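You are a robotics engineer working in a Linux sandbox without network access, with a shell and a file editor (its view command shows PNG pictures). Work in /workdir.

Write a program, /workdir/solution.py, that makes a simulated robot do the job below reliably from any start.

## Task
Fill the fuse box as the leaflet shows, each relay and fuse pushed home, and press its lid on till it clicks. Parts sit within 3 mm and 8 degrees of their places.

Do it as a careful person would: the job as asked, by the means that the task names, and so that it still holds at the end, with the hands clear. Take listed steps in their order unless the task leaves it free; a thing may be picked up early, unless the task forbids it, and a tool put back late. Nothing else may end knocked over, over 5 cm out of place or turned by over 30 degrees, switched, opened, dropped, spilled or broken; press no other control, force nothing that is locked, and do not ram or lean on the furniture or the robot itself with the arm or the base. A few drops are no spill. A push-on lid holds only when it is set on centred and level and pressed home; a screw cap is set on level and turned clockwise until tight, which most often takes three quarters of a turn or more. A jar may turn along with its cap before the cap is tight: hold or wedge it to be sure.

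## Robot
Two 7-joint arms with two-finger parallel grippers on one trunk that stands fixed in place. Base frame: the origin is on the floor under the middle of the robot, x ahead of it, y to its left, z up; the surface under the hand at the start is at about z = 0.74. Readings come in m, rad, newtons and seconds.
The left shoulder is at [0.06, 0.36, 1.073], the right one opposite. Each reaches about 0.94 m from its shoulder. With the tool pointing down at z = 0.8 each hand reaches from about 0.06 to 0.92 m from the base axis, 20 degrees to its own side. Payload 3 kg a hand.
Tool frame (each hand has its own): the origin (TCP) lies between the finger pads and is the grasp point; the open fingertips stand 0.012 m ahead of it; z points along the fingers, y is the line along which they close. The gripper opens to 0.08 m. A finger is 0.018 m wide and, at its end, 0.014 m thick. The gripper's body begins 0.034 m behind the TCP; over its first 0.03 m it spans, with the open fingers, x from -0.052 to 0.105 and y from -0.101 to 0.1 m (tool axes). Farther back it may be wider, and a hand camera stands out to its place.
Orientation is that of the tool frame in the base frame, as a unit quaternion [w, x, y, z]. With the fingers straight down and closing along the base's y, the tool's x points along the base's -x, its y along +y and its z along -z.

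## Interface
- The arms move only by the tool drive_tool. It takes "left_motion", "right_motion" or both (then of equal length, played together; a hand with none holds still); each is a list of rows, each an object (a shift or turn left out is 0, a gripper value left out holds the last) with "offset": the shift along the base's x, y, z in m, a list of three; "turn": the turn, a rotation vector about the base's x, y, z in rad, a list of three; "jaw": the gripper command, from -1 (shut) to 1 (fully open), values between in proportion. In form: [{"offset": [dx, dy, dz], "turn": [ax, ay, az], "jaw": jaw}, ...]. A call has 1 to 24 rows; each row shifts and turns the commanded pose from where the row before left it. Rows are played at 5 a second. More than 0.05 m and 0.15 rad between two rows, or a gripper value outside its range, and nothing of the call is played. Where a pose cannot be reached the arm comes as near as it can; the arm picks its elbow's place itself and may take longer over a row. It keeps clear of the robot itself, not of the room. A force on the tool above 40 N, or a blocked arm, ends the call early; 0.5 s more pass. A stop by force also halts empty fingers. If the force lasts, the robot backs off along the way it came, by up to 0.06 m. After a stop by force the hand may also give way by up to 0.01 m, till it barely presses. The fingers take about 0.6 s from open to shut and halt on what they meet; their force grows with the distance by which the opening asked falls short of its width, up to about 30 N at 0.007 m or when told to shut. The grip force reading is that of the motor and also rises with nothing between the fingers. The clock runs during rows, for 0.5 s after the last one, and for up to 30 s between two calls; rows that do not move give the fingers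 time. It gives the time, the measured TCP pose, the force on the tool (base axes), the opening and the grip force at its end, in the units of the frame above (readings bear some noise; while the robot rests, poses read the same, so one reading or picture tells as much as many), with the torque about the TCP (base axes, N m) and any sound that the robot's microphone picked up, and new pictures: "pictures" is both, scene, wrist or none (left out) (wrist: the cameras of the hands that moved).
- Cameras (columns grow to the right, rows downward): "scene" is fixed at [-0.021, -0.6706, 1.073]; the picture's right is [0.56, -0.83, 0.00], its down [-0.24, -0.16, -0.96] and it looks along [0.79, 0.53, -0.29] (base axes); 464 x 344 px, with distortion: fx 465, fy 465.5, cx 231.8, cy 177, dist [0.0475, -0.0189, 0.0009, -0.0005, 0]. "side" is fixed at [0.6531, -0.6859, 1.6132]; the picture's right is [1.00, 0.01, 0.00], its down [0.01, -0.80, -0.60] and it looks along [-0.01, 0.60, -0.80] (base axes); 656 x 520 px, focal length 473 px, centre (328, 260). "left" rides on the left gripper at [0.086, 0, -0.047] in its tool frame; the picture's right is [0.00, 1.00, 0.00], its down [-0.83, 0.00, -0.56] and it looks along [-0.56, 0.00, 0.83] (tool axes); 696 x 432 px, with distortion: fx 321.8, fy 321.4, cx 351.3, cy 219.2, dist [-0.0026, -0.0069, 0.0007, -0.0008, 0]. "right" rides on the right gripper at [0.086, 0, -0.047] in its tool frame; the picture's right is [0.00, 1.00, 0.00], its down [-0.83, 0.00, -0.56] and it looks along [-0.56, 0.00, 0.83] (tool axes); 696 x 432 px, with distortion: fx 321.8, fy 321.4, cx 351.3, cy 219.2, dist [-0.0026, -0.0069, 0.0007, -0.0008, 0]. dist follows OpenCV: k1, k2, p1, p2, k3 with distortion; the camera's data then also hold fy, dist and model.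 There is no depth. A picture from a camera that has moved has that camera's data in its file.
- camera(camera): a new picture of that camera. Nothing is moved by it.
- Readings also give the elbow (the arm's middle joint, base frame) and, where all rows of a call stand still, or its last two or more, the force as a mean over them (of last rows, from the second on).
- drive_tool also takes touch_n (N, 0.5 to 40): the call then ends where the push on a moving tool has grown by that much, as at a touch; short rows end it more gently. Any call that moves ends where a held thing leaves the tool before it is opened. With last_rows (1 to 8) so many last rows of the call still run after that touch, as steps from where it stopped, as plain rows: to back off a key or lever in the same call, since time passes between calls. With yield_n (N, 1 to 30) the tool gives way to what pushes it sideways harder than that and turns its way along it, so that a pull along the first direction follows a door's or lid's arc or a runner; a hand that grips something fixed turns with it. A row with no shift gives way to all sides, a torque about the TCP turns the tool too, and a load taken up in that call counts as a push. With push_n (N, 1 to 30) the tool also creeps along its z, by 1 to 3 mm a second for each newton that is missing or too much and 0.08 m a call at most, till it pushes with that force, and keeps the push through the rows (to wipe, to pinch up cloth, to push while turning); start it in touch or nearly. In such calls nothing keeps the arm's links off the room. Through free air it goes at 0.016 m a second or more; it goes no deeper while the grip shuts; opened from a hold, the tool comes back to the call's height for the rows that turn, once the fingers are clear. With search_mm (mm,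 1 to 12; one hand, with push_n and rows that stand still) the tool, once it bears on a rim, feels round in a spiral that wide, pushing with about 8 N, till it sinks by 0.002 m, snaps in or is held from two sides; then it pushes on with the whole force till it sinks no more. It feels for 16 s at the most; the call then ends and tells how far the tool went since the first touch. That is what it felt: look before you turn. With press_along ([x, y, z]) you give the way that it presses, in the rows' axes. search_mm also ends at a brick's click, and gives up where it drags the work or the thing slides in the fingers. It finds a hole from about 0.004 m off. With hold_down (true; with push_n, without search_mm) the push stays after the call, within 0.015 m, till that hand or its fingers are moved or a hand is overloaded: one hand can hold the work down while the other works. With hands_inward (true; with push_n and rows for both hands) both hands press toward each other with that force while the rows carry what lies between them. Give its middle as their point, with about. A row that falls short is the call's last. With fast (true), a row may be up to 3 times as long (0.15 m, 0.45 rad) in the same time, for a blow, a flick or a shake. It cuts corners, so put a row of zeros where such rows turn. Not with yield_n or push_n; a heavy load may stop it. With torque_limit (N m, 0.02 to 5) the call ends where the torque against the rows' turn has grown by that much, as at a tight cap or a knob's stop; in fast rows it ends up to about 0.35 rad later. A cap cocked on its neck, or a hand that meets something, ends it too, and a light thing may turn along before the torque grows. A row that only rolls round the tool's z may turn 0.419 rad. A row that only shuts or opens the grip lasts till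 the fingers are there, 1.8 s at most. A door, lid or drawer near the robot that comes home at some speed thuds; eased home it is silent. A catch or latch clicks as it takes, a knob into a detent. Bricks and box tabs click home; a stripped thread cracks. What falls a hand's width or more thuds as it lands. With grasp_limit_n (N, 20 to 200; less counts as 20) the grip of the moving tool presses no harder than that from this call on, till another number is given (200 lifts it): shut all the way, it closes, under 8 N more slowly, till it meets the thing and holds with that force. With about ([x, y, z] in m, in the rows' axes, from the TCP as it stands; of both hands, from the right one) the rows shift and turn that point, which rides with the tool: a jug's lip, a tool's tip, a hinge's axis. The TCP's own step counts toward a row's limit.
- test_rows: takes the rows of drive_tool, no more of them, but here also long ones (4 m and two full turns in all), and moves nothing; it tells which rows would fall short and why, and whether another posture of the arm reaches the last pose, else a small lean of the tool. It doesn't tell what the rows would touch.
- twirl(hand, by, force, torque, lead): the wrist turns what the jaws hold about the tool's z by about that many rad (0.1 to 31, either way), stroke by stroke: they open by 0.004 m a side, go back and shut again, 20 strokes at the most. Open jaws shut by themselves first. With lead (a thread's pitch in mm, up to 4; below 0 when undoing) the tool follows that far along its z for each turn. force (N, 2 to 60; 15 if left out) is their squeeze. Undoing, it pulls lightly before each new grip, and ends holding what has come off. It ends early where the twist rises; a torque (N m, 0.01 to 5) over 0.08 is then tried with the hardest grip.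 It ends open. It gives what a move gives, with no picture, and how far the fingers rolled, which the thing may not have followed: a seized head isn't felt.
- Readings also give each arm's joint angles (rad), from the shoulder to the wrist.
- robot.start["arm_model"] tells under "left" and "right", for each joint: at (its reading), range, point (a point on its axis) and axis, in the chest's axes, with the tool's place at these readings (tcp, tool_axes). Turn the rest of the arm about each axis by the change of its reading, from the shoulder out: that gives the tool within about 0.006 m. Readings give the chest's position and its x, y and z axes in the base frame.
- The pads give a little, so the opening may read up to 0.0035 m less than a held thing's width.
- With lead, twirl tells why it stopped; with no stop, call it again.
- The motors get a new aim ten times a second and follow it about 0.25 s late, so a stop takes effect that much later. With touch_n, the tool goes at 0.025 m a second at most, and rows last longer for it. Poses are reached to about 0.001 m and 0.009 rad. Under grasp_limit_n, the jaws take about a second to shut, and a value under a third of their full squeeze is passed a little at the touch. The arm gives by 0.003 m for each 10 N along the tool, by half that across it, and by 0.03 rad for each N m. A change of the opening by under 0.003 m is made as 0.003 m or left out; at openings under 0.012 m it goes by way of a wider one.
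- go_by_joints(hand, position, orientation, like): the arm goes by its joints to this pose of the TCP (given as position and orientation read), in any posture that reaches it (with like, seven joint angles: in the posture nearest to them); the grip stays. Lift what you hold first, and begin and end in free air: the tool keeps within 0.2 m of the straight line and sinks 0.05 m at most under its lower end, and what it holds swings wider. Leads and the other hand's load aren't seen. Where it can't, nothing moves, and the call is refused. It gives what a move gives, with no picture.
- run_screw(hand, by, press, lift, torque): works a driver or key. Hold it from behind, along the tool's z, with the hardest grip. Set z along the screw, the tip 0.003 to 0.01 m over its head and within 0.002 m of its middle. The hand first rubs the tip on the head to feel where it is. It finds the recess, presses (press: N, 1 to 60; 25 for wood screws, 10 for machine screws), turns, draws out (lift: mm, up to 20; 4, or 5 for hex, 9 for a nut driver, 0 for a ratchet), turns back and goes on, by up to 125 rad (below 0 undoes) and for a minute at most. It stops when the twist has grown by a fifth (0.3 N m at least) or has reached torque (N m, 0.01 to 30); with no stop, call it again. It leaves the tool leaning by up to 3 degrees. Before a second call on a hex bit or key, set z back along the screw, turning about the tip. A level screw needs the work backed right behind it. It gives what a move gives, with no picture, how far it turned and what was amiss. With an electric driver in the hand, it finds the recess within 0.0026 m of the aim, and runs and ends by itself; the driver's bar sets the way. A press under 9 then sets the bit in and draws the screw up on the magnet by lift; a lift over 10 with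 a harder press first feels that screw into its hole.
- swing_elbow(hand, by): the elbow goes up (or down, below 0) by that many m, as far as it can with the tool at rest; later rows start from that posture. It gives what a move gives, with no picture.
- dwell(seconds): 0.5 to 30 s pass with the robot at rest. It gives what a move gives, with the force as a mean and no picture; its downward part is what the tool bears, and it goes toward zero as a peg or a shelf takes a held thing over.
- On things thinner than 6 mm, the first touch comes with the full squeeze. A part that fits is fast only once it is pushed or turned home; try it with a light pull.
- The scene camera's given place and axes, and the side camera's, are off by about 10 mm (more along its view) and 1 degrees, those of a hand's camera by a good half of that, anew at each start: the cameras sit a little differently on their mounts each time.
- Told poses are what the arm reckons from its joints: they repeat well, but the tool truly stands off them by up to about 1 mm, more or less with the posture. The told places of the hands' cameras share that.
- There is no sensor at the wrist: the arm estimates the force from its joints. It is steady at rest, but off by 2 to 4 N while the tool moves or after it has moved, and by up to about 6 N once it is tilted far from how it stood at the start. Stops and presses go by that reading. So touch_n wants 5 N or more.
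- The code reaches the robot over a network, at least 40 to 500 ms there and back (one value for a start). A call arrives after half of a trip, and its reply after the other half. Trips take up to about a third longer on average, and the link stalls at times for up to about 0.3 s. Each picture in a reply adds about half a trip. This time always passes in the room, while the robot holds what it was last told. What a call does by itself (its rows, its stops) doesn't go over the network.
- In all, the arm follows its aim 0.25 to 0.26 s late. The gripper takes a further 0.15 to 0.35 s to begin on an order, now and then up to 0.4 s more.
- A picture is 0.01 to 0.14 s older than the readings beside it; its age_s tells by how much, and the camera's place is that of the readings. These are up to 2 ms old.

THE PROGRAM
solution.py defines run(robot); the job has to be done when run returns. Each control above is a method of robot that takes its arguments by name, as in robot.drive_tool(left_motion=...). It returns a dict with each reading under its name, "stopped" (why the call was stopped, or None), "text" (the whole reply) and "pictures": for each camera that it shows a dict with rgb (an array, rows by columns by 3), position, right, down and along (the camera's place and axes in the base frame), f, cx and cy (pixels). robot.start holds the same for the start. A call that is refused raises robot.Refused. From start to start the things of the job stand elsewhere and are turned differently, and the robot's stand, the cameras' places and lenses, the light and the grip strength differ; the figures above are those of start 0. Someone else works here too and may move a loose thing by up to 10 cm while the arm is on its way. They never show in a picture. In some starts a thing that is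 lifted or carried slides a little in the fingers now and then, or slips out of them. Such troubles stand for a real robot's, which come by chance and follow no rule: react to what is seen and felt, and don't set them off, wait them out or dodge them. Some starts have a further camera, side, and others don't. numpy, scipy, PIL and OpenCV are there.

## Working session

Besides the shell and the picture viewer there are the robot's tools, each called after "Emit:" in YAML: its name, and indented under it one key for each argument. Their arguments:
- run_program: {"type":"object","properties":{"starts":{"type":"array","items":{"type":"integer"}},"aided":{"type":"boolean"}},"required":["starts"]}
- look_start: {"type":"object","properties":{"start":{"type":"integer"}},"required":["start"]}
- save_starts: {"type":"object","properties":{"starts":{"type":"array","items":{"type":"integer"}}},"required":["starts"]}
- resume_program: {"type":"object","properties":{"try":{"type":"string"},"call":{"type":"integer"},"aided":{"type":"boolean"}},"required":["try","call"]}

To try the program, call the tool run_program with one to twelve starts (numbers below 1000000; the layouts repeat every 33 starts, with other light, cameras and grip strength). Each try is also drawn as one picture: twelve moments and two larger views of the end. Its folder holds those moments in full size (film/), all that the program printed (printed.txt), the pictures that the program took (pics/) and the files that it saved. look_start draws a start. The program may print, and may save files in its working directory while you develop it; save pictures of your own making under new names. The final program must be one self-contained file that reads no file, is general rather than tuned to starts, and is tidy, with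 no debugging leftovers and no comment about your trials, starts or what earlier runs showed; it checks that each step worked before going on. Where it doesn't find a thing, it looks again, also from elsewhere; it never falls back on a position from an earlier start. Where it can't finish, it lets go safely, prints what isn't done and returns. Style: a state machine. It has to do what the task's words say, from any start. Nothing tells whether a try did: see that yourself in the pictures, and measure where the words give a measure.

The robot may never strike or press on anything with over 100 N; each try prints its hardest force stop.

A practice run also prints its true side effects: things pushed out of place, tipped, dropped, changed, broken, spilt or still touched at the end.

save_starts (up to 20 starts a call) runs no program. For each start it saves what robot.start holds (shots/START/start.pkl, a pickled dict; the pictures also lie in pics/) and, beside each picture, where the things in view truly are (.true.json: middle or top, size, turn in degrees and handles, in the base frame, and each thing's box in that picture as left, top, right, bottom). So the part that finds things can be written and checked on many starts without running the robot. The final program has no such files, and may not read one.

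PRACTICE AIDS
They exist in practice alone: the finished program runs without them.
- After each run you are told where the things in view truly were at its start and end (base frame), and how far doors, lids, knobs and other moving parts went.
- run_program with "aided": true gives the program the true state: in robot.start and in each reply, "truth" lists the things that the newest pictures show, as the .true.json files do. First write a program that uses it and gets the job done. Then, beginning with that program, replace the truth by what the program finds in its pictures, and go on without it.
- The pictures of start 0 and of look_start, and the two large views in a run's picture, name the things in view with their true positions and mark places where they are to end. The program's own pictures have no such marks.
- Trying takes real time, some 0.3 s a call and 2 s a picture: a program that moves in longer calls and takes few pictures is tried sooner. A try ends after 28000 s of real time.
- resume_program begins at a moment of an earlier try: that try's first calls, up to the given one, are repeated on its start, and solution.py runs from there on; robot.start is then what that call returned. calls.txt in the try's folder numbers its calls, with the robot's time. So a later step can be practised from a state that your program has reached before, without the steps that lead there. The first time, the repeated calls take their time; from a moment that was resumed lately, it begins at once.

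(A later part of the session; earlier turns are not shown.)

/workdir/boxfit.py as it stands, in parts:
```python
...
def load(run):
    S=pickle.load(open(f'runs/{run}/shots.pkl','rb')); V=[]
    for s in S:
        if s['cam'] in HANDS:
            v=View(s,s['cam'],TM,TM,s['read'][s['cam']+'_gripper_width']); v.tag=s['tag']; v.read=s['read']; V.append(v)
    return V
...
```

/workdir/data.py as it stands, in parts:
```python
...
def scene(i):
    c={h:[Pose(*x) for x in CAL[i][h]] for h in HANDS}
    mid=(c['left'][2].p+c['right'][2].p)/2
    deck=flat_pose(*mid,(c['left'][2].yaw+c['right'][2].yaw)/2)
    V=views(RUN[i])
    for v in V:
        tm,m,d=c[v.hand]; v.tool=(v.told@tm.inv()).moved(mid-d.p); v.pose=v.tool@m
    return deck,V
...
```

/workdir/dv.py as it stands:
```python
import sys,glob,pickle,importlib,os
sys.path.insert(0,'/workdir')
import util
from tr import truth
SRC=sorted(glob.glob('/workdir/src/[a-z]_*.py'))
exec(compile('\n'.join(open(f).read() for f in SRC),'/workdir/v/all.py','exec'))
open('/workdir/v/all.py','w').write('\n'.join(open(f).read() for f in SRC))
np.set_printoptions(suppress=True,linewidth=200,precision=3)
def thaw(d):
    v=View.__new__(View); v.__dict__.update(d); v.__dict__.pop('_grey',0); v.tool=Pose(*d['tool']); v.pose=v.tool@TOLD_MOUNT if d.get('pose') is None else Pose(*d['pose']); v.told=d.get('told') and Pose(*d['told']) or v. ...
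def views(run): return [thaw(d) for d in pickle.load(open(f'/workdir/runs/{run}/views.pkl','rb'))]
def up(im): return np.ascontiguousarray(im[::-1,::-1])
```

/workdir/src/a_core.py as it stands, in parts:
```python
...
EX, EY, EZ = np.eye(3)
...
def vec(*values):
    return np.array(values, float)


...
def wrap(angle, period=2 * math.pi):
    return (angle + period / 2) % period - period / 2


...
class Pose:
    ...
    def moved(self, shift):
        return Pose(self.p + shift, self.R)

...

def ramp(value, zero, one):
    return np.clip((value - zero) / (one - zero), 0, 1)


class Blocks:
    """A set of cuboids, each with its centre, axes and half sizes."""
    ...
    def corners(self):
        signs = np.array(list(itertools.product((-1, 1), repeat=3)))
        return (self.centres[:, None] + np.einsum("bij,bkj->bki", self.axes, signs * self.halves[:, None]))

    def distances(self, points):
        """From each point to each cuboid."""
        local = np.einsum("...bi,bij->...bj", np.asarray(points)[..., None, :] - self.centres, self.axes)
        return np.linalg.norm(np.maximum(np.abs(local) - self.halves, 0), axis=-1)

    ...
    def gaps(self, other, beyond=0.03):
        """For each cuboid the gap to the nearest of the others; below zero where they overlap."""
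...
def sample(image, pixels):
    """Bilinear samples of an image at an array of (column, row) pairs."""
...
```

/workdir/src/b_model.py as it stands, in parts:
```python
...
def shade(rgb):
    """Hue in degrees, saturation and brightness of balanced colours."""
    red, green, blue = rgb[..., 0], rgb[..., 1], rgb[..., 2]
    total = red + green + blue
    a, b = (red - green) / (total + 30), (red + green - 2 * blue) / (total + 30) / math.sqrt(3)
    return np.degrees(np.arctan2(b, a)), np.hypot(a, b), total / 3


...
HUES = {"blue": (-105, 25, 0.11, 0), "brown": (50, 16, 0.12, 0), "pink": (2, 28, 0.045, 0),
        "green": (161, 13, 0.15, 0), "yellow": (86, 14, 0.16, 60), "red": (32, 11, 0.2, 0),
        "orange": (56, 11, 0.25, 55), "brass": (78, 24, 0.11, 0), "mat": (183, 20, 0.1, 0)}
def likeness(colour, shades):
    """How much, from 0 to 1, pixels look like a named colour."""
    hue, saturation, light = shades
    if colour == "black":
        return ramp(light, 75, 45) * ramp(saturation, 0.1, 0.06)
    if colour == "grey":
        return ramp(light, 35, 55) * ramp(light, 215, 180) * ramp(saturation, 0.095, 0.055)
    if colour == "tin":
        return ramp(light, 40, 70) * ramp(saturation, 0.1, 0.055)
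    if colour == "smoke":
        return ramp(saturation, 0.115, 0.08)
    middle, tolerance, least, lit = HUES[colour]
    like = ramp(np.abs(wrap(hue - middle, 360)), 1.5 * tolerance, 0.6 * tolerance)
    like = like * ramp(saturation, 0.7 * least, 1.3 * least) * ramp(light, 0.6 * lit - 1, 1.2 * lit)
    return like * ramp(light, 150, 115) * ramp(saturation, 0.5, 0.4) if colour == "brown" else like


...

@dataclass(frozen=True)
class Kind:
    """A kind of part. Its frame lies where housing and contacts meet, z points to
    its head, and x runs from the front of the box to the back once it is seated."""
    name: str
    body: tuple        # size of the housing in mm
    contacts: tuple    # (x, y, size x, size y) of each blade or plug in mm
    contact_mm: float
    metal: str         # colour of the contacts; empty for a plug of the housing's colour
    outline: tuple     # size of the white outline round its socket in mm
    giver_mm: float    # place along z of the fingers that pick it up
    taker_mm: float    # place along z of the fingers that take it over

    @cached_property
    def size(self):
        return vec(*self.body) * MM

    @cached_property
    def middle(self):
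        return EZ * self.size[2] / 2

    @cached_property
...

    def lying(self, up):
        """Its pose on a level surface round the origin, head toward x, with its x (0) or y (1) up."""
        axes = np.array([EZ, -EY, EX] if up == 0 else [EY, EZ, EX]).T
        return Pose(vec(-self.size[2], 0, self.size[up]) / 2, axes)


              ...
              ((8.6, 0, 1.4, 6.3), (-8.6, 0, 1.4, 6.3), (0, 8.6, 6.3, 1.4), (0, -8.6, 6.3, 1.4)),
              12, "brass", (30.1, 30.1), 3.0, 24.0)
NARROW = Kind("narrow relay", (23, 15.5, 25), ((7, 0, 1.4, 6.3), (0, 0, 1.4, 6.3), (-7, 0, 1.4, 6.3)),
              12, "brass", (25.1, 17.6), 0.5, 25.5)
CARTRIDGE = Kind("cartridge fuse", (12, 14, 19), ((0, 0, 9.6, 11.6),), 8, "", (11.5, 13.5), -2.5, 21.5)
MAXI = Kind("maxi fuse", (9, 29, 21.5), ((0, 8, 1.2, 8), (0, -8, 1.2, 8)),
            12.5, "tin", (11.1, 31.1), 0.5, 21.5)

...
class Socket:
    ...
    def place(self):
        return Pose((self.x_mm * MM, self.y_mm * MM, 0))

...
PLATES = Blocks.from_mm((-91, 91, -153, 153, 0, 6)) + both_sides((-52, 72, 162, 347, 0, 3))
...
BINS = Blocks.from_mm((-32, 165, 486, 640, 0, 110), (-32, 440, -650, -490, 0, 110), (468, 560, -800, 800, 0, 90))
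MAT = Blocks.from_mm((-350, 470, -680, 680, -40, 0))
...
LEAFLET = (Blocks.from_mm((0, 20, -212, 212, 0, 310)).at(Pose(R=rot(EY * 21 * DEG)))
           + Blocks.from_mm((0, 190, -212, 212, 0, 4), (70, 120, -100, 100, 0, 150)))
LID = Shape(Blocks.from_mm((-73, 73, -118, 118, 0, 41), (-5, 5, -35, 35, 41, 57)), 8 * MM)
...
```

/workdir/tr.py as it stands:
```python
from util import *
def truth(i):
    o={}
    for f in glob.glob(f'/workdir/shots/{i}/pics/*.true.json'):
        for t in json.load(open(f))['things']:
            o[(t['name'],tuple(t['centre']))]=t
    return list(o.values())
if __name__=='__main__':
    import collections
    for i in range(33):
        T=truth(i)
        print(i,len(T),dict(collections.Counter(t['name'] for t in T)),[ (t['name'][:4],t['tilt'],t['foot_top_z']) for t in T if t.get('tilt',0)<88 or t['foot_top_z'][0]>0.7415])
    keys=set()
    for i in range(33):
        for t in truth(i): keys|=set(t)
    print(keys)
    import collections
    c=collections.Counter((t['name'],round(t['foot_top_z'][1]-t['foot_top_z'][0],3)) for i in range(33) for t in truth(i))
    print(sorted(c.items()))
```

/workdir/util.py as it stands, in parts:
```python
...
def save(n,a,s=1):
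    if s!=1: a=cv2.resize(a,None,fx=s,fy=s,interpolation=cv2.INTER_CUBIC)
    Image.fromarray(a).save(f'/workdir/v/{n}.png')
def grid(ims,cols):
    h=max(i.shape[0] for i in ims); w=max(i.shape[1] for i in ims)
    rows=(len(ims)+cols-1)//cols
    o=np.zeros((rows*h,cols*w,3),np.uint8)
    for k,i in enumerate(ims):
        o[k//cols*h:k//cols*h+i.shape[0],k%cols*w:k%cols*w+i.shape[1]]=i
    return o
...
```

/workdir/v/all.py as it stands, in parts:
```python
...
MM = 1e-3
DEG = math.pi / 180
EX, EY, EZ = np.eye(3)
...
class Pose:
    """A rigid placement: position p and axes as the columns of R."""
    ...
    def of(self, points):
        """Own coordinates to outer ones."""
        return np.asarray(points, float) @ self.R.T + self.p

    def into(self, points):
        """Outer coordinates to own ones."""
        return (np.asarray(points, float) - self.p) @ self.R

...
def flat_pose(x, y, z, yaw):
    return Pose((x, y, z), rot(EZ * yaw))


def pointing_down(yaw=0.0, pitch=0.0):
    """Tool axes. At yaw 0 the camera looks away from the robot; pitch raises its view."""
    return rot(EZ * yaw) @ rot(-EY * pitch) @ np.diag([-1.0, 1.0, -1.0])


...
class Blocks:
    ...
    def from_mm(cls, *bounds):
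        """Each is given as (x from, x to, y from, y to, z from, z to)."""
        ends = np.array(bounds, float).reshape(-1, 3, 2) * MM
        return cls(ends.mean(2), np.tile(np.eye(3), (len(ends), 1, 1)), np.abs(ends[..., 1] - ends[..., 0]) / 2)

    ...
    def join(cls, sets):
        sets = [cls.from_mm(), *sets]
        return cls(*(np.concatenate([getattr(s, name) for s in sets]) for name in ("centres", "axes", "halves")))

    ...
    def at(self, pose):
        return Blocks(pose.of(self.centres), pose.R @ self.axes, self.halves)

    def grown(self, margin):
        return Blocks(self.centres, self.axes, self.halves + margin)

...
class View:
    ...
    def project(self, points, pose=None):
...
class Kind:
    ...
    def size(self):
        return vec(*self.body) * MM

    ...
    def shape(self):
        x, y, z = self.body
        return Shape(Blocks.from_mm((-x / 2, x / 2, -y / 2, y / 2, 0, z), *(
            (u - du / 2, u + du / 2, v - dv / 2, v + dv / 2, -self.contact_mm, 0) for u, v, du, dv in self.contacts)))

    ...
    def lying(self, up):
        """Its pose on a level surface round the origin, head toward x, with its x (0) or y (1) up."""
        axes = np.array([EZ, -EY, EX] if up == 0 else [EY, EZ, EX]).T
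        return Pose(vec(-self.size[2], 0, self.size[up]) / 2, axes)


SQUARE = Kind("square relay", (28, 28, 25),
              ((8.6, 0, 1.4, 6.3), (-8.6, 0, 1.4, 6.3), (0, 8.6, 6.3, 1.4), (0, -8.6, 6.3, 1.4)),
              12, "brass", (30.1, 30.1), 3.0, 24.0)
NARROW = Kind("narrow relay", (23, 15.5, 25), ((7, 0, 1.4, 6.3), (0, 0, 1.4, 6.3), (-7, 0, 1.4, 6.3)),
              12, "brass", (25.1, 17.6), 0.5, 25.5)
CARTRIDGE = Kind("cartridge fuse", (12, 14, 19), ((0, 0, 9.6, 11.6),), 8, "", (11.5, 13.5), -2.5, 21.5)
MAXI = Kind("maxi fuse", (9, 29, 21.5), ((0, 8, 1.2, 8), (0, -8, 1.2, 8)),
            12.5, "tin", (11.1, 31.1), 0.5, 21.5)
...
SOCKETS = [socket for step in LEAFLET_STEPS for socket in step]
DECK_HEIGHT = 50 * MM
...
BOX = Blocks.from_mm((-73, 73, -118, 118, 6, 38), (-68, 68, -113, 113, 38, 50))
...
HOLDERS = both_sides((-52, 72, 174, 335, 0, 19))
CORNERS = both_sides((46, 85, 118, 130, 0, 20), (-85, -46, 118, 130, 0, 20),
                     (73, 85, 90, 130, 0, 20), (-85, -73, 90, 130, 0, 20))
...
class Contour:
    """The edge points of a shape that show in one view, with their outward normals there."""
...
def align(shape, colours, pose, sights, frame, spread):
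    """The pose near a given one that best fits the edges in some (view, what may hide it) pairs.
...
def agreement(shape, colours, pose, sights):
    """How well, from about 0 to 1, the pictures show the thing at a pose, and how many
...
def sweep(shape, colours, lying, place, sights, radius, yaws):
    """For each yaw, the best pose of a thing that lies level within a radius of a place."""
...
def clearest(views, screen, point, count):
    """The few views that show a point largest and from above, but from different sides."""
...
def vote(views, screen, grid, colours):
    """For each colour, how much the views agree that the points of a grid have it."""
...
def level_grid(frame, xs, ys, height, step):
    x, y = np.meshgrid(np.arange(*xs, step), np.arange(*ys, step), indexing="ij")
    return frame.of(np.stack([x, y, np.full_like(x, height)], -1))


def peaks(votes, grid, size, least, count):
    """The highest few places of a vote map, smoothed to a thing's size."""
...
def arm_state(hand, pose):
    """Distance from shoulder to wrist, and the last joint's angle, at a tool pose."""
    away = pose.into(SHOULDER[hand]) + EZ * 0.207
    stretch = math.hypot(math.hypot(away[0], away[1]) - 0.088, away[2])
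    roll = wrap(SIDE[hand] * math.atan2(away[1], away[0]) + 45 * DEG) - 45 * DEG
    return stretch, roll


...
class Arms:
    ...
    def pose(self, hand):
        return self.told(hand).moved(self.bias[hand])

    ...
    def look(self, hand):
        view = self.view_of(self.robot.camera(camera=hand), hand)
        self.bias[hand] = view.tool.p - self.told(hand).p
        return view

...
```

View /workdir/v/a.png

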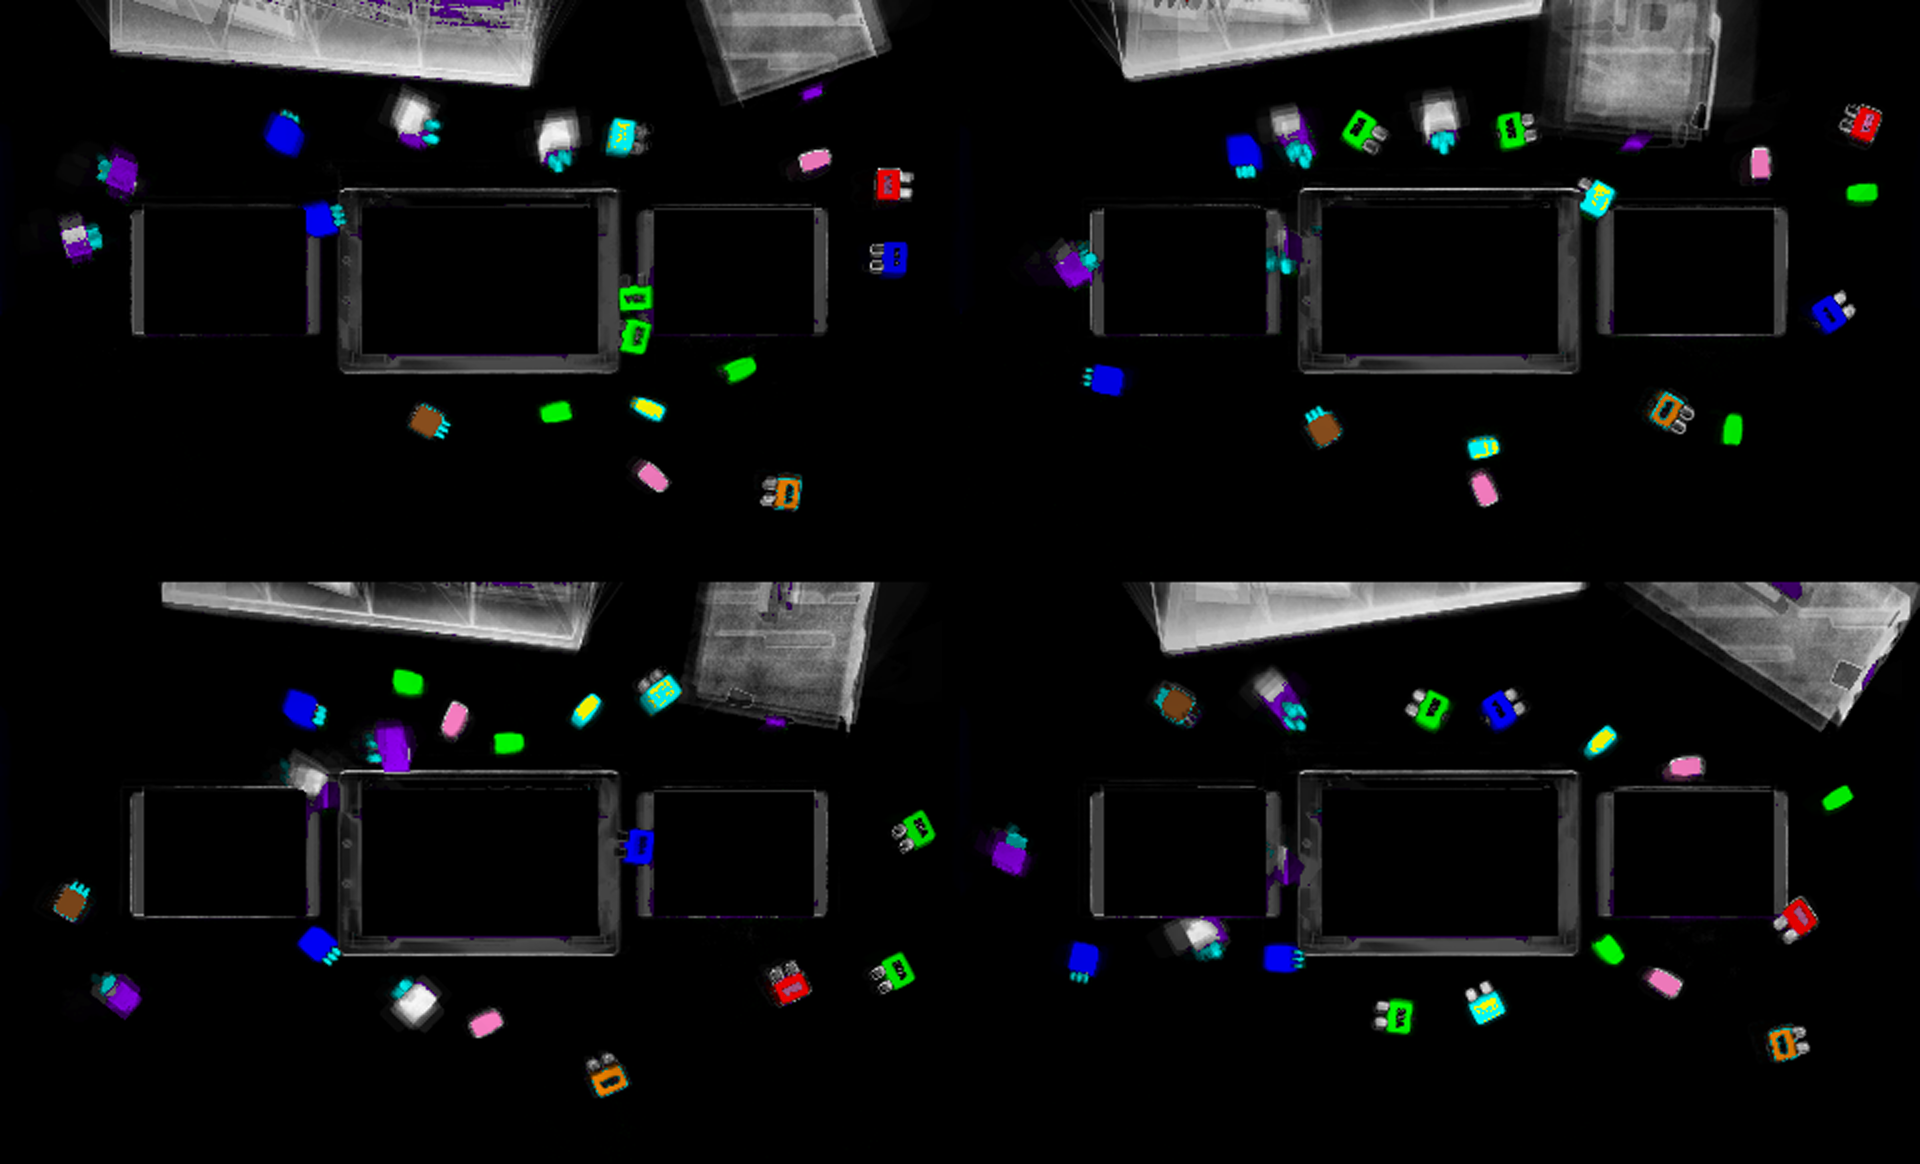

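```bash
cd /workdir && sed -i 's/^import util$/import util\nfrom util import save,grid/' dv.py && cat > viz.py <<'E'
from data import *
def draw(shape,pose,sight,size=120,zoom=2,colours=None,centre=None,gamma=.6):
    v=sight[0]
    c=v.project(pose.of(shape.blocks.centres[0]) if centre is None else centre)
    M=np.array([[-zoom,0,zoom*c[0]+size*zoom/2],[0,-zoom,zoom*c[1]+size*zoom/2]])
    im=cv2.warpAffine((255*(np.clip(v.colour,0,255)/255)**gamma).astype(np.uint8),M,(int(size*zoom),)*2,flags=cv2.INTER_CUBIC)
    C=Contour(shape,colours or ['red']*len(shape.blocks),pose,*sight)
    for p,r in zip(C.pixels,C.rim):
        q=M@np.r_[p,1]; cv2.circle(im,(int(q[0]*8),int(q[1]*8)),8,(255,0,255) if r else (255,255,255),-1,cv2.LINE_AA,3)
    return im
KIND={k.name:k for k in (SQUARE,NARROW,CARTRIDGE,MAXI)}
E
cat > t3.py <<'E'
from viz import *
import time
cv2.setNumThreads(1)
i=int(sys.argv[1])
deck,V=scene(i); V=[v for v in V if v.tag!='start']
bench=deck@Pose(-EZ*DECK_HEIGHT)
screen=(BOX+HOLDERS+CORNERS).at(bench)
COL=['black','grey','blue','brown','pink','green','yellow','red','orange']
ims=[]
for t in truth(i):
    k=KIND[t['name']]; c=np.array(t['centre'])
    g=level_grid(Pose(c),(-.004,.005),(-.004,.005),0,2*MM)
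    cols=sorted({s.colour for s in SOCKETS if s.kind is k})
    vo=vote(V,screen,g,cols); col=max(cols,key=lambda n:vo[n].mean())
    colours=[col]+[k.metal or col]*len(k.contacts)
    sights=clearest(V,screen,c,3); t0=time.time(); R=[]
    for u in (0,1):
        if k is MAXI and u==1: continue
        F=sweep(k.shape,colours,k.lying(u),(c[0]+.002,c[1]-.002,bench.p[2]),sights,9*MM,np.arange(0,360,15)*DEG)
        t1=time.time()
        for m,p in F[:3]:
            p=align(k.shape,colours,p,sights,Pose(p.of(k.middle)),(2*MM,2*MM,.7*MM,0,0,8*DEG))
            R.append((agreement(k.shape,colours,p,sights)[0],u,m,p))
    R.sort(key=lambda r:-r[0]); a,u,m,p=R[0]
    ctr=p.of(EZ*(k.size[2]-k.contact_mm*MM)/2)
    print('%-9s %-6s'%(k.name[:9],col),((ctr-c)/MM).round(1),'yaw %.0f/%.0f'%(math.atan2(p.R[1,2],p.R[0,2])/DEG,t['yaw']),'h %.0f/%.0f'%(k.size[u]/MM,np.diff(t['foot_top_z'])[0]/MM),' '.join('%.2f(%d,%.0f)'%(r[0],r[1],math.atan2(r[3].R[1,2],r[3].R[0,2])/DEG) for r in R[:4]),'%.1fs'%(time.time()-t0))
    ims+=[draw(k.shape,p,s,80,1.75,colours) for s in sights[:2]]
save('a',grid(ims,8))
E
python t3.py 0
```

```text
square re black  [ 0.6 -0.9  0.5] yaw 106/-75 h 28/28 0.76(0,106) 0.76(1,106) 0.76(0,105) 0.76(1,105) 0.4s
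square re grey   [ 0.1 -0.9  0.4] yaw 9/-171 h 28/28 0.77(1,9) 0.77(0,9) 0.77(0,8) 0.77(1,9) 0.4s
square re black  [ 0.6 -0.5  0.2] yaw -111/67 h 28/28 0.73(0,-111) 0.73(1,-111) 0.73(1,-113) 0.73(0,-113) 0.4s
square re grey   [ 0.9 -0.4 -0.3] yaw 67/-113 h 28/28 0.72(0,67) 0.72(1,67) 0.72(1,67) 0.72(0,67) 0.4s
narrow re blue   [ 1.4 -0.4 -0. ] yaw 160/-112 h 16/15 0.87(1,160) 0.72(1,-109) 0.67(1,-20) 0.58(0,162) 0.3s
narrow re brown  [ 0.3 -0.7  0.2] yaw 60/152 h 16/15 0.81(1,60) 0.81(1,60) 0.56(0,69) 0.56(1,-120) 0.4s
narrow re blue   [ 1.4 -1.5 -1.4] yaw 104/-165 h 16/17 0.84(1,104) 0.83(1,104) 0.74(1,-75) 0.61(0,96) 0.3s
cartridge pink   [ 0.  -0.1  0.5] yaw 48/-131 h 12/12 0.94(0,48) 0.94(0,49) 0.86(0,-134) 0.84(1,45) 0.3s
cartridge green  [-0.2 -0.9  1. ] yaw -78/102 h 12/12 0.80(0,-78) 0.80(0,-79) 0.68(0,107) 0.66(1,-80) 0.3s
cartridge yellow [-0.3 -0.7  0.6] yaw -117/65 h 12/12 0.91(0,-117) 0.90(0,-113) 0.84(0,72) 0.80(1,73) 0.3s
cartridge pink   [ 0.7 -1.2  0.5] yaw 106/-73 h 12/12 0.97(0,106) 0.96(0,108) 0.94(1,107) 0.89(0,-75) 0.3s
cartridge green  [-0.7 -1.   0.9] yaw 110/-68 h 12/12 0.82(0,110) 0.82(0,112) 0.77(0,-75) 0.71(1,-77) 0.3s
maxi fuse red    [-0.3 -0.3  1.5] yaw 89/-91 h 9/9 1.02(0,89) 1.01(0,88) 0.74(0,-91) 0.2s
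maxi fuse yellow [ 0.4 -0.1  1.1] yaw 80/-99 h 9/9 0.94(0,80) 0.94(0,81) 0.66(0,-98) 0.1s
maxi fuse green  [-0.2 -1.  -0.2] yaw -177/90 h 9/14 0.88(0,-177) 0.87(0,-179) 0.69(0,4) 0.1s
maxi fuse blue   [-0.2 -1.4  1.2] yaw -91/88 h 9/9 0.97(0,-91) 0.97(0,-91) 0.72(0,89) 0.2s
```

View /workdir/v/a.png

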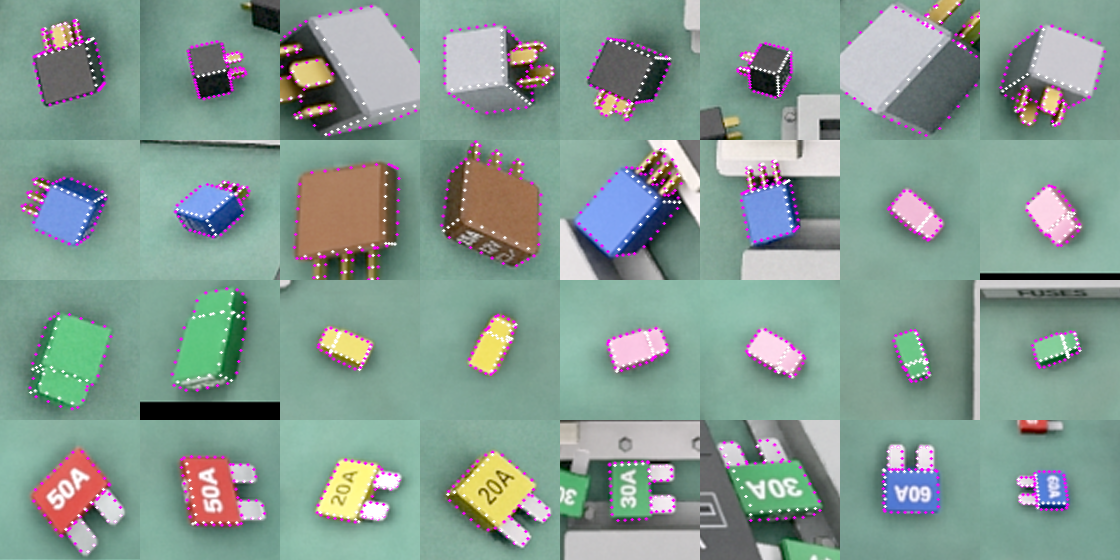

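```bash
cd /workdir && python - <<'E'
import re
s=open('src/b_model.py').read()
s=s.replace('''    def lying(self, up):
        """Its pose on a level surface round the origin, head toward x, with its x (0) or y (1) up."""
        axes = np.array([EZ, -EY, EX] if up == 0 else [EY, EZ, EX]).T
        return Pose(vec(-self.size[2], 0, self.size[up]) / 2, axes)
''','''    def resting(self, stance):
        """Its pose on a level surface, with the middle of the housing above the origin."""
        pose = Pose(R=STANCES[stance])
        pose = pose.moved(-pose.of(self.middle))
        return pose.moved(-EZ * pose.of(self.bulk.corners())[..., 2].min())

    def colours(self, colour):
        return [colour] + [self.metal or colour] * len(self.contacts)
''')
s=s.replace('''@dataclass(frozen=True)
class Kind:''','''STANCES = {"x up": np.array([EZ, -EY, EX]).T, "y up": np.array([EY, EZ, EX]).T,
           "head up": np.eye(3), "head down": np.diag([1.0, -1.0, -1.0])}


@dataclass(frozen=True)
class Kind:''')
s=s.replace('''    taker_mm: float    # place along z of the fingers that take it over
''','''    taker_mm: float    # place along z of the fingers that take it over
    stances: tuple     # the ways it mostly lies
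''')
s=s.replace('(30.1, 30.1), 3.0, 24.0)','(30.1, 30.1), 3.0, 24.0, ("x up",))').replace('0.5, 25.5)','0.5, 25.5, ("y up", "x up"))').replace('-2.5, 21.5)','-2.5, 21.5, ("x up", "y up"))').replace('(11.1, 31.1), 0.5, 21.5)','(11.1, 31.1), 0.5, 21.5, ("x up",))')
s=s.replace('''    if colour == "tin":''','''    if colour == "dull":
        return ramp(light, 215, 180) * ramp(saturation, 0.095, 0.055)
    if colour == "tin":''')
open('src/b_model.py','w').write(s)
E
cat > src/e_find.py <<'E'


# -------------------------------------------------------- finding the parts

@dataclass(eq=False)
class Part:
    kind: Kind
    colour: str
    pose: Pose
    score: float

    @property
    def middle(self):
        return self.pose.of(self.kind.middle)

    @property
    def bulk(self):
        return self.kind.bulk.at(self.pose)

    def suits(self, socket):
        return self.kind is socket.kind and self.colour == socket.colour


def housing_shade(kind, pose, sights):
    """Hue, saturation and brightness of the face of a housing that points up most."""
    axis = np.abs(pose.R[2]).argmax()
    face = np.array(list(itertools.product(np.linspace(-0.38, 0.38, 5), repeat=3)))
    face[:, axis] = 0.5 * np.sign(pose.R[2, axis])
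    points = pose.of(kind.middle + np.unique(face, axis=0) * kind.size)
    return shade(np.median(np.vstack([sample(view.colour, view.project(points)) for view, _ in sights]), 0))


def colour_of(kind, pose, sights):
    hue, _, light = housing_shade(kind, pose, sights)
    if kind is SQUARE:
        return "black" if light < 95 else "grey"
    return min({s.colour for s in SOCKETS if s.kind is kind}, key=lambda c: abs(wrap(hue - HUES[c][0], 360)))


def fit_part(kind, colour, place, views, bench, screen, stances, anchor=None):
    """The best explanation as one kind of part of what lies at a place. The anchor is the
    point of the part that is taken to be there; the middle of its housing if left out."""
    sights = clearest(views, screen, place, 3)
    shape, colours = kind.shape, kind.colours("dull" if kind is SQUARE else colour)
    uneven = (PLATES + HOLDERS).at(bench)
    near = uneven.distances(place).min() < 32 * MM
    best = Part(kind, colour, Pose(place), 0.0)
    for stance in stances if sights else ():
        resting = kind.resting(stance)
        if anchor is not None:
            resting = resting.moved(-resting.of(anchor) * (1, 1, 0))
        ground = vec(*place[:2], bench.p[2] + (3 * MM if near else 0))
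        for _, pose in sweep(shape, colours, resting, ground, sights, 9 * MM, np.arange(0, 360, 15) * DEG)[:3]:
            spreads = [(2, 2, 2.5, 8, 8, 8), (1.5, 1.5, 1.5, 5, 5, 5)] if near else [(2, 2, 0.7, 0, 0, 8)]
            for spread in spreads:
                pose = align(shape, colours, pose, sights, Pose(pose.of(kind.middle)), mm_and_degrees(spread))
            score = agreement(shape, colours, pose, sights)[0] - (0 if stance in kind.stances else 0.05)
            sunk = -kind.bulk.at(pose).gaps(uneven + (MAT + BOX).at(bench)).min()
            score -= 0.05 * max(sunk / MM - 3, 0)
            if score > best.score:
                best = Part(kind, colour_of(kind, pose, sights), pose, score)
    return best


def candidates(views, bench, screen, xs, ys, wanted, any_stance=False):
    """Fits of the wanted sockets' parts to whatever has their colours in a stretch of the bench."""
    grid = level_grid(bench, xs, ys, 9 * MM, 2 * MM)
    looks = {(s.kind, "dull" if s.kind is SQUARE else s.colour) for s in wanted}
    votes = vote(views, screen, grid, {colour for _, colour in looks} | {"brass"})
    found = []
    for kind, colour in sorted(looks, key=lambda look: (look[0].name, look[1])):
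        stances = STANCES if any_stance else kind.stances
        seeds = [(place, None) for place in peaks(votes[colour], grid, kind.size.max() * 0.8, 0.3, 7)]
        if kind is SQUARE:
            seeds += [(place, -EZ * 6 * MM) for place in peaks(votes["brass"], grid, 16 * MM, 0.12, 14)]
        found += [fit_part(kind, colour, place, views, bench, screen, stances, anchor) for place, anchor in seeds]
    return sorted(found, key=lambda part: -part.score)


def take_stock(found, wanted, known=(), least=0.45):
    """The best of the fits that do not overlap, no more of a sort than are wanted."""
    wanted, parts = list(wanted), []
    taken = [part.bulk for part in known]
    for part in found:
        if part.score < least or part.bulk.gaps(Blocks.join(taken)).min() < -3 * MM:
            continue
        taken.append(part.bulk)
        socket = next((s for s in wanted if part.suits(s)), None)
        if socket:
            wanted.remove(socket)
            parts.append(part)
    return parts
E
cat >> src/a_core.py <<'E'
E
python - <<'E'
s=open('/workdir/src/a_core.py').read()
s=s.replace('''def ramp(value''','''def mm_and_degrees(twist):
    return vec(*twist) * np.repeat([MM, DEG], 3)


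def ramp(value''')
open('/workdir/src/a_core.py','w').write(s)
E
cat > t4.py <<'E'
from viz import *
import time
def setup(i):
    deck,V=scene(i); V=[v for v in V if v.tag!='start']
    bench=deck@Pose(-EZ*DECK_HEIGHT)
    return deck,V,bench,(BOX+HOLDERS+CORNERS).at(bench)
def one(i):
    deck,V,bench,screen=setup(i); t0=time.time()
    C=candidates(V,bench,screen,(-.33,.30),(-.5,.5),SOCKETS)
    P=take_stock(C,SOCKETS); msg=[]; E=[]
    for t in truth(i):
        k=KIND[t['name']]; c=np.array(t['centre'])
        ctr=lambda p:p.pose.of(EZ*(p.kind.size[2]-p.kind.contact_mm*MM)/2)
        p=min(P,key=lambda p:np.linalg.norm(ctr(p)-c)); e=np.linalg.norm(ctr(p)-c)/MM
        tilt=math.acos(p.pose.R[2,2])/DEG; yaw=wrap(math.atan2(p.pose.R[1,2],p.pose.R[0,2])/DEG-t['yaw'],90 if k is not CARTRIDGE else 180)
        E.append(e)
        if e>3 or p.kind is not k or abs(tilt-t['tilt'])>7 or abs(yaw)>7: msg.append('%s e%.0f %s/%s t%.0f/%d y%.0f s%.2f'%(k.name[:3],e,p.kind.name[:3],p.colour,tilt,t['tilt'],yaw,p.score))
    rest=[c.score for c in C if c.bulk.gaps(Blocks.join([p.bulk for p in P])).min()>-3*MM]
    print(i,len(P),'min %.2f next %.2f med %.1f %.0fs'%(min(p.score for p in P),max(rest+[0]),np.median(E),time.time()-t0),'; '.join(msg),flush=True)
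    return [(p.kind.name,p.colour,p.pose.p,p.pose.R,p.score) for p in P]
if __name__=='__main__':
  from multiprocessing import Pool
  cv2.setNumThreads(1)
  I=[int(a) for a in sys.argv[1:]] or range(33)
  R=dict(zip(I,Pool(2).map(one,I,1)))
  if len(R)==33: pickle.dump(R,open('parts.pkl','wb'))
E
export OMP_NUM_THREADS=1 OPENBLAS_NUM_THREADS=1; time python t4.py
```

```text
1 18 min 0.69 next 0.47 med 1.2 12s car e1 car/pink t86/90 y89 s0.77; max e2 max/yellow t77/70 y1 s0.93
0 18 min 0.75 next 0.46 med 1.3 12s 
3 18 min 0.72 next 0.47 med 1.2 12s 
2 18 min 0.70 next 0.51 med 1.0 14s car e1 car/green t109/106 y-13 s0.74; max e2 max/green t87/86 y-38 s0.87
4 18 min 0.67 next 0.47 med 1.1 13s car e1 car/yellow t104/107 y-63 s0.89
5 18 min 0.70 next 0.47 med 1.4 14s car e2 car/green t95/90 y-18 s0.71; car e3 car/pink t95/90 y90 s0.85
6 18 min 0.75 next 0.44 med 1.2 12s car e1 car/yellow t94/90 y89 s0.92
7 18 min 0.75 next 0.43 med 1.4 12s nar e4 nar/blue t94/90 y-0 s0.91; car e1 car/yellow t88/90 y-88 s0.75; car e2 car/green t92/90 y90 s0.84
8 18 min 0.74 next 0.47 med 1.2 13s car e4 car/green t92/90 y-1 s0.80; car e2 car/yellow t92/90 y-89 s0.75
9 18 min 0.74 next 0.52 med 1.5 12s 
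10 18 min 0.75 next 0.50 med 1.3 13s car e2 car/pink t91/90 y-23 s0.93
11 18 min 0.72 next 0.50 med 1.0 14s car e1 car/green t88/90 y88 s0.77; max e2 max/green t90/88 y14 s0.76
12 18 min 0.70 next 0.48 med 0.9 14s car e2 car/yellow t95/90 y-84 s0.93; max e1 max/yellow t87/87 y-15 s0.88
13 18 min 0.73 next 0.51 med 0.8 13s 
14 18 min 0.72 next 0.45 med 1.1 12s 
15 18 min 0.60 next 0.43 med 1.4 13s 
16 18 min 0.70 next 0.45 med 1.0 13s car e2 car/green t91/90 y-89 s0.74; max e1 max/red t90/90 y30 s0.94; max e1 max/yellow t83/86 y23 s0.97
17 18 min 0.71 next 0.46 med 0.8 13s car e6 car/green t92/64 y-1 s0.73; max e1 max/blue t91/88 y-13 s0.85
18 18 min 0.75 next 0.50 med 1.2 12s car e1 car/pink t91/90 y90 s0.85
19 18 min 0.70 next 0.46 med 1.1 12s car e1 car/pink t93/90 y-89 s0.78
20 18 min 0.68 next 0.43 med 1.3 12s squ e3 squ/black t91/90 y-1 s0.80; squ e1 squ/grey t96/99 y-32 s0.69
21 18 min 0.72 next 0.51 med 1.1 12s 
22 18 min 0.73 next 0.53 med 1.0 12s car e2 car/yellow t89/90 y88 s0.91
23 18 min 0.69 next 0.47 med 1.0 12s max e1 max/green t89/89 y-9 s0.74
24 18 min 0.48 next 0.48 med 1.1 12s squ e12 squ/black t90/90 y2 s0.48; car e1 car/yellow t93/94 y61 s0.71
25 17 min 0.68 next 0.57 med 1.2 12s max e1 max/blue t92/93 y-20 s0.88
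27 18 min 0.73 next 0.50 med 1.0 11s 
26 18 min 0.64 next 0.46 med 1.5 13s 
29 18 min 0.78 next 0.46 med 1.2 12s car e1 car/green t97/90 y-2 s0.86
28 18 min 0.62 next 0.46 med 1.2 13s squ e1 squ/grey t87/88 y-43 s0.62
30 18 min 0.70 next 0.43 med 0.9 12s car e1 car/yellow t94/90 y89 s0.79; max e1 max/blue t79/77 y16 s0.87
31 18 min 0.66 next 0.45 med 1.3 12s squ e3 squ/grey t83/90 y-5 s0.66; nar e2 nar/brown t83/75 y2 s0.80; car e1 car/pink t90/90 y-12 s0.92; max e3 max/yellow t94/90 y1 s1.01
32 18 min 0.72 next 0.45 med 1.5 13s car e2 car/yellow t102/90 y88 s0.93; car e1 car/green t90/98 y-7 s0.75
real	3m32.115s
user	6m49.183s
sys	0m0.452s
```

```bash
cd /workdir && cat > t5.py <<'E'
from t4 import *
R=pickle.load(open('parts.pkl','rb'))
ims=[]
for i in (24,25):
    deck,V,bench,screen=setup(i)
    print(i,[(n[:3],c,tuple(((p-deck.p)[:2]/MM).round().astype(int).tolist()),round(float(s),2)) for n,c,p,R_,s in R[i] if s<.72 or i==25])
    print([(t['name'][:3],tuple(((np.array(t['centre'])-deck.p)[:2]/MM).round().astype(int).tolist())) for t in truth(i) if t['name'][0]=='s'])
    if i==24:
        n,c,p,R_,s=min(R[i],key=lambda r:r[4]); P=Pose(p,R_)
        ims+=[draw(SQUARE.shape,P,s,140,1.7) for s in clearest(V,screen,p,4)]
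    else:
        v=[v for v in V if v.hand=='right' and v.tag=='survey'][2]
        ims+=[up(v.rgb)[:238,100:338],up(v.rgb)[:238,338:576],up(v.rgb)[190:428,100:338],up(v.rgb)[190:428,338:576]]
save('a',grid(ims,4))
E
python t5.py
```

```text
24 [('car', 'yellow', (13, -151), 0.71), ('squ', 'black', (191, 99), 0.48)]
[('squ', (173, -43)), ('squ', (-119, 119)), ('squ', (185, 98)), ('squ', (-188, 175))]
25 [('max', 'red', (-101, -234), 0.96), ('car', 'pink', (-66, -177), 0.92), ('car', 'yellow', (-137, -127), 0.91), ('car', 'pink', (41, -385), 0.91), ('max', 'blue', (-12, -353), 0.88), ('nar', 'blue', (89, 209), 0.88), ('max', 'orange', (-153, -62), 0.86), ('max', 'yellow', (168, -1), 0.86), ('max', 'green', (133, -108), 0.86), ('nar', 'blue', (-22, 148), 0.81), ('nar', 'brown', (-25, 440), 0.81), ('car', 'green', (122, -4), 0.79), ('squ', 'grey', (157, 86), 0.78), ('squ', 'grey', (163, 218), 0.75), ('car', 'green', (-149, -311), 0.75), ('squ', 'black', (-119, 277), 0.69), ('squ', 'black', (-123, 202), 0.68)]
[('squ', (-130, 202)), ('squ', (160, 212)), ('squ', (-120, 283)), ('squ', (155, 79))]
```

View /workdir/v/a.png

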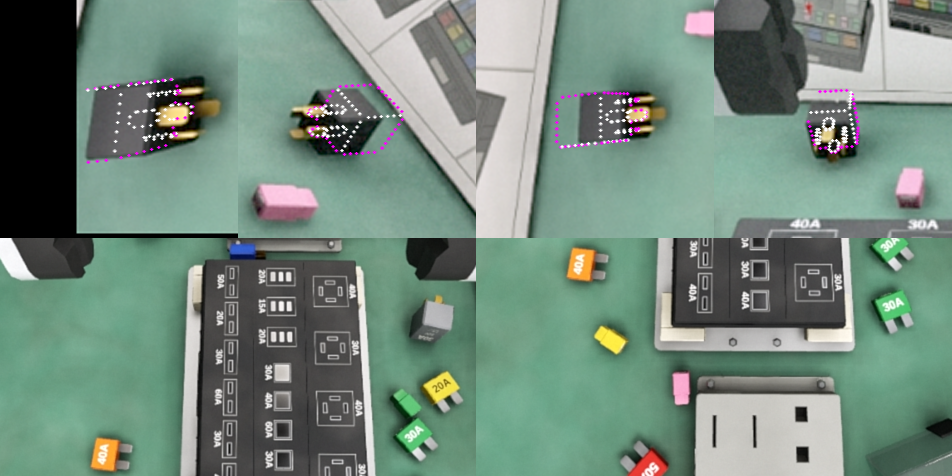

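```bash
cd /workdir && python - <<'E'
s=open('src/b_model.py').read()
s=s.replace('''    if colour == "grey":
        return ramp(light, 35, 55) * ramp(light, 215, 180) * ramp(saturation, 0.095, 0.055)
''','''    if colour == "pale":
        return ramp(light, 95, 135) * ramp(saturation, 0.095, 0.055)
''').replace('''    if colour == "black":
        return ramp(light, 75, 45) * ramp(saturation, 0.1, 0.06)
''','')
open('src/b_model.py','w').write(s)
s=open('src/d_fit.py').read()
s+='''

def best_placement(votes, grid, inside, outside, yaws):
    """Where on a vote map a footprint has most votes inside it and fewest round it: (score, pose)."""
    step = np.linalg.norm(grid[1, 0] - grid[0, 0])
    half = math.ceil(np.linalg.norm((inside + outside).corners()[..., :2], axis=-1).max() / step)
    cells = level_grid(Pose(), (-half, half + 1), (-half, half + 1), 0, 1) * step
    found = []
    for yaw in yaws:
        within, near = (blocks.distances(flat_pose(0, 0, 0, yaw).into(cells)).min(-1) == 0 for blocks in (inside, outside))
        template = within / within.sum() - (near & ~within) / (near & ~within).sum()
        scores = cv2.filter2D(votes.astype(np.float32), -1, template, borderType=cv2.BORDER_CONSTANT)
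        best = np.unravel_index(scores.argmax(), scores.shape)
        found.append((float(scores[best]), flat_pose(*grid[best], yaw + math.atan2(*(grid[1, 0] - grid[0, 0])[1::-1]))))
    return max(found, key=lambda item: item[0])
'''
open('src/d_fit.py','w').write(s)
s=open('src/e_find.py').read()
s+='''

def find_leaflet(views, bench, screen):
    """The middle of the leaflet's lower edge, or None."""
    grid = level_grid(bench, (0.1, 0.42), (-0.5, 0.65), 0, 4 * MM)
    votes = vote(views, screen, grid, ("pale", "mat"))
    score, pose = best_placement(votes["pale"] - votes["mat"], grid, Blocks.from_mm((0, 16, -210, 210, -1, 1)),
                                 Blocks.from_mm((-16, 6, -250, 250, -1, 1)), np.arange(-30, 30.1, 1.5) * DEG)
    return score, pose


def rough_lid(views, bench, screen):
    """The lid's place on the mat to about a centimetre, or None."""
    grid = level_grid(bench, (-0.35, 0.46), (-0.62, 0.62), 20 * MM, 5 * MM)
    votes = vote(views, screen, grid, ("smoke", "mat"))
    footprint = LID.blocks[:1].at(Pose(-EZ * 20 * MM))
    score, pose = best_placement(votes["smoke"] - votes["mat"], grid, footprint, footprint.grown(25 * MM),
                                 np.arange(-90, 90, 4) * DEG)
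    return score, pose.moved(-EZ * 20 * MM)
'''
open('src/e_find.py','w').write(s)
E
cat > t6.py <<'E'
from t4 import *
def one(i):
    deck,V,bench,screen=setup(i); t0=time.time()
    s,L=find_leaflet(V,bench,screen)
    screen=screen+LEAFLET.at(L)+(BINS+PLATES).at(bench)
    s2,D=rough_lid(V,bench,screen)
    sights=clearest(V,screen,D.p,4); D0=D
    for sp in ((8,8,1,0,0,4),(3,3,1,0,0,2)):
        D=align(LID,['smoke']*2,D,sights,Pose(D.p),mm_and_degrees(sp))
    a=agreement(LID,['smoke']*2,D,sights)
    print(i,'leaf %.2f'%s,((L.p-bench.p)[:2]/MM).round(),'%.0f'%(L.yaw/DEG),'| lid %.2f'%s2,(D.p/MM).round(),((D.p-D0.p)/MM).round(),'%.0f %.0f'%(D.yaw/DEG,(D.yaw-D0.yaw)/DEG),'%.2f'%a[0],'st %.3f'%arm_state('right',Pose(D.p+EZ*.05,pointing_down()))[0],flush=True)
    v=[v for v in V if v.tag=='first'][1]
    im=draw(LID,D,sights[0],400,.5,centre=D.p)
    return (L.p,L.R,D.p,D.R),im
if __name__=='__main__':
  from multiprocessing import Pool
  cv2.setNumThreads(1)
  I=[int(a) for a in sys.argv[1:]] or range(33)
  R=Pool(2).map(one,I,1)
  if len(R)==33: pickle.dump([r[0] for r in R],open('big.pkl','wb'))
  save('a',grid([r[1] for r in R],7))
E
export OMP_NUM_THREADS=1 OPENBLAS_NUM_THREADS=1; time python t6.py | sort -n
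```

```text
0 leaf 1.38 [220. 155.] -5 | lid 0.94 [ 933. -347.  742.] [-11.  -1.   1.] -71 -1 0.56 st 0.789
1 leaf 1.40 [236.  88.] 3 | lid 0.93 [ 931. -182.  742.] [-15.  -2.   1.] 41 -1 0.54 st 0.805
2 leaf 1.38 [248.  96.] 1 | lid 1.09 [ 858. -326.  741.] [-12.   5.   1.] -9 1 0.54 st 0.715
3 leaf 1.46 [248.  56.] -9 | lid 0.98 [ 858. -372.  742.] [-11.  -2.   1.] -83 -1 0.64 st 0.714
4 leaf 1.43 [216. 116.] -3 | lid 0.97 [ 865. -261.  741.] [-10.   5.   1.] 83 1 0.59 st 0.727
5 leaf 1.44 [232.  92.] -0 | lid 0.94 [ 808. -299.  742.] [-12.   1.   1.] -71 -1 0.58 st 0.666
6 leaf 1.41 [216. 112.] -6 | lid 0.90 [ 887. -248.  741.] [-9.  1.  1.] 85 -1 0.56 st 0.750
7 leaf 1.46 [212.  84.] 1 | lid 1.08 [ 833. -246.  743.] [-17.  -1.   2.] 36 -2 0.61 st 0.697
8 leaf 1.39 [224. 116.] 1 | lid 0.97 [ 898. -203.  742.] [-13.   7.   1.] 74 0 0.67 st 0.768
9 leaf 1.43 [240.  84.] 6 | lid 0.91 [ 944. -380.  744.] [-11.   5.   3.] -48 2 0.55 st 0.800
10 leaf 1.41 [216. 140.] -2 | lid 0.96 [ 957. -312.  742.] [-12.  -1.   1.] -67 -1 0.62 st 0.814
11 leaf 1.42 [196. 108.] -3 | lid 1.00 [ 855. -432.  742.] [-14.   4.   2.] -20 2 0.56 st 0.714
12 leaf 1.41 [240. 136.] -3 | lid 0.93 [ 824. -421.  740.] [-6.  4.  0.] 67 1 0.61 st 0.682
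13 leaf 1.39 [232. 143.] -3 | lid 1.02 [ 843. -396.  741.] [-6. -0.  1.] -78 0 0.63 st 0.700
14 leaf 1.44 [236. 100.] -3 | lid 1.07 [ 850. -333.  743.] [-16.   2.   2.] -9 1 0.56 st 0.706
15 leaf 1.42 [244. 104.] 9 | lid 0.97 [ 839. -156.  741.] [-12.  -1.   1.] 85 -1 0.58 st 0.721
16 leaf 1.43 [244. 116.] 1 | lid 1.04 [ 899. -336.  742.] [-5. -1.  2.] -77 1 0.62 st 0.755
17 leaf 1.44 [212. 107.] 1 | lid 0.90 [ 866. -287.  741.] [-8.  4.  1.] -2 1 0.52 st 0.725
18 leaf 1.44 [196. 172.] 9 | lid 1.07 [ 934. -363.  742.] [-16.   3.   1.] 7 1 0.57 st 0.790
19 leaf 1.42 [232. 120.] 9 | lid 0.99 [ 858. -418.  741.] [-11.  -3.   1.] -86 -0 0.66 st 0.716
20 leaf 1.39 [244.  96.] -6 | lid 0.98 [ 841. -216.  740.] [-8.  4.  1.] 81 -1 0.65 st 0.711
21 leaf 1.41 [248. 112.] -4 | lid 1.01 [ 958. -390.  742.] [-17.   0.   1.] 18 -0 0.57 st 0.814
22 leaf 1.43 [236.  96.] -9 | lid 1.03 [ 955. -283.  741.] [-10.   7.   1.] -26 -0 0.60 st 0.814
23 leaf 1.42 [240. 107.] -9 | lid 1.00 [ 849. -286.  741.] [-11.  -0.   1.] -50 0 0.55 st 0.708
24 leaf 1.41 [244.  68.] -2 | lid 0.90 [ 915. -438.  741.] [-5.  8.  1.] -45 1 0.63 st 0.774
25 leaf 1.37 [220.  96.] 3 | lid 0.89 [ 843. -366.  742.] [-12.  -0.   1.] 21 3 0.57 st 0.699
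26 leaf 1.37 [252.  36.] 5 | lid 0.84 [ 867. -235.  742.] [-14.   4.   1.] -11 -1 0.53 st 0.732
27 leaf 1.55 [212.  36.] 4 | lid 0.87 [ 882. -427.  742.] [-13.  -2.   1.] 60 -2 0.61 st 0.740
28 leaf 1.42 [252.  60.] 9 | lid 1.06 [ 885. -332.  741.] [-10.   8.   0.] -34 1 0.61 st 0.741
29 leaf 1.42 [232. 104.] -2 | lid 0.96 [ 789. -262.  740.] [-11.   3.  -0.] 87 1 0.61 st 0.652
30 leaf 1.47 [236.  96.] -2 | lid 0.95 [ 863. -413.  741.] [-12.   2.   1.] 76 -2 0.64 st 0.721
31 leaf 1.41 [228. 144.] -2 | lid 1.06 [ 826. -353.  741.] [-14.  -2.   1.] 23 1 0.57 st 0.682
32 leaf 1.46 [240. 124.] -3 | lid 0.85 [ 810. -338.  742.] [-4.  3.  1.] -91 -1 0.63 st 0.667
real	0m16.830s
user	0m30.459s
sys	0m1.093s
```

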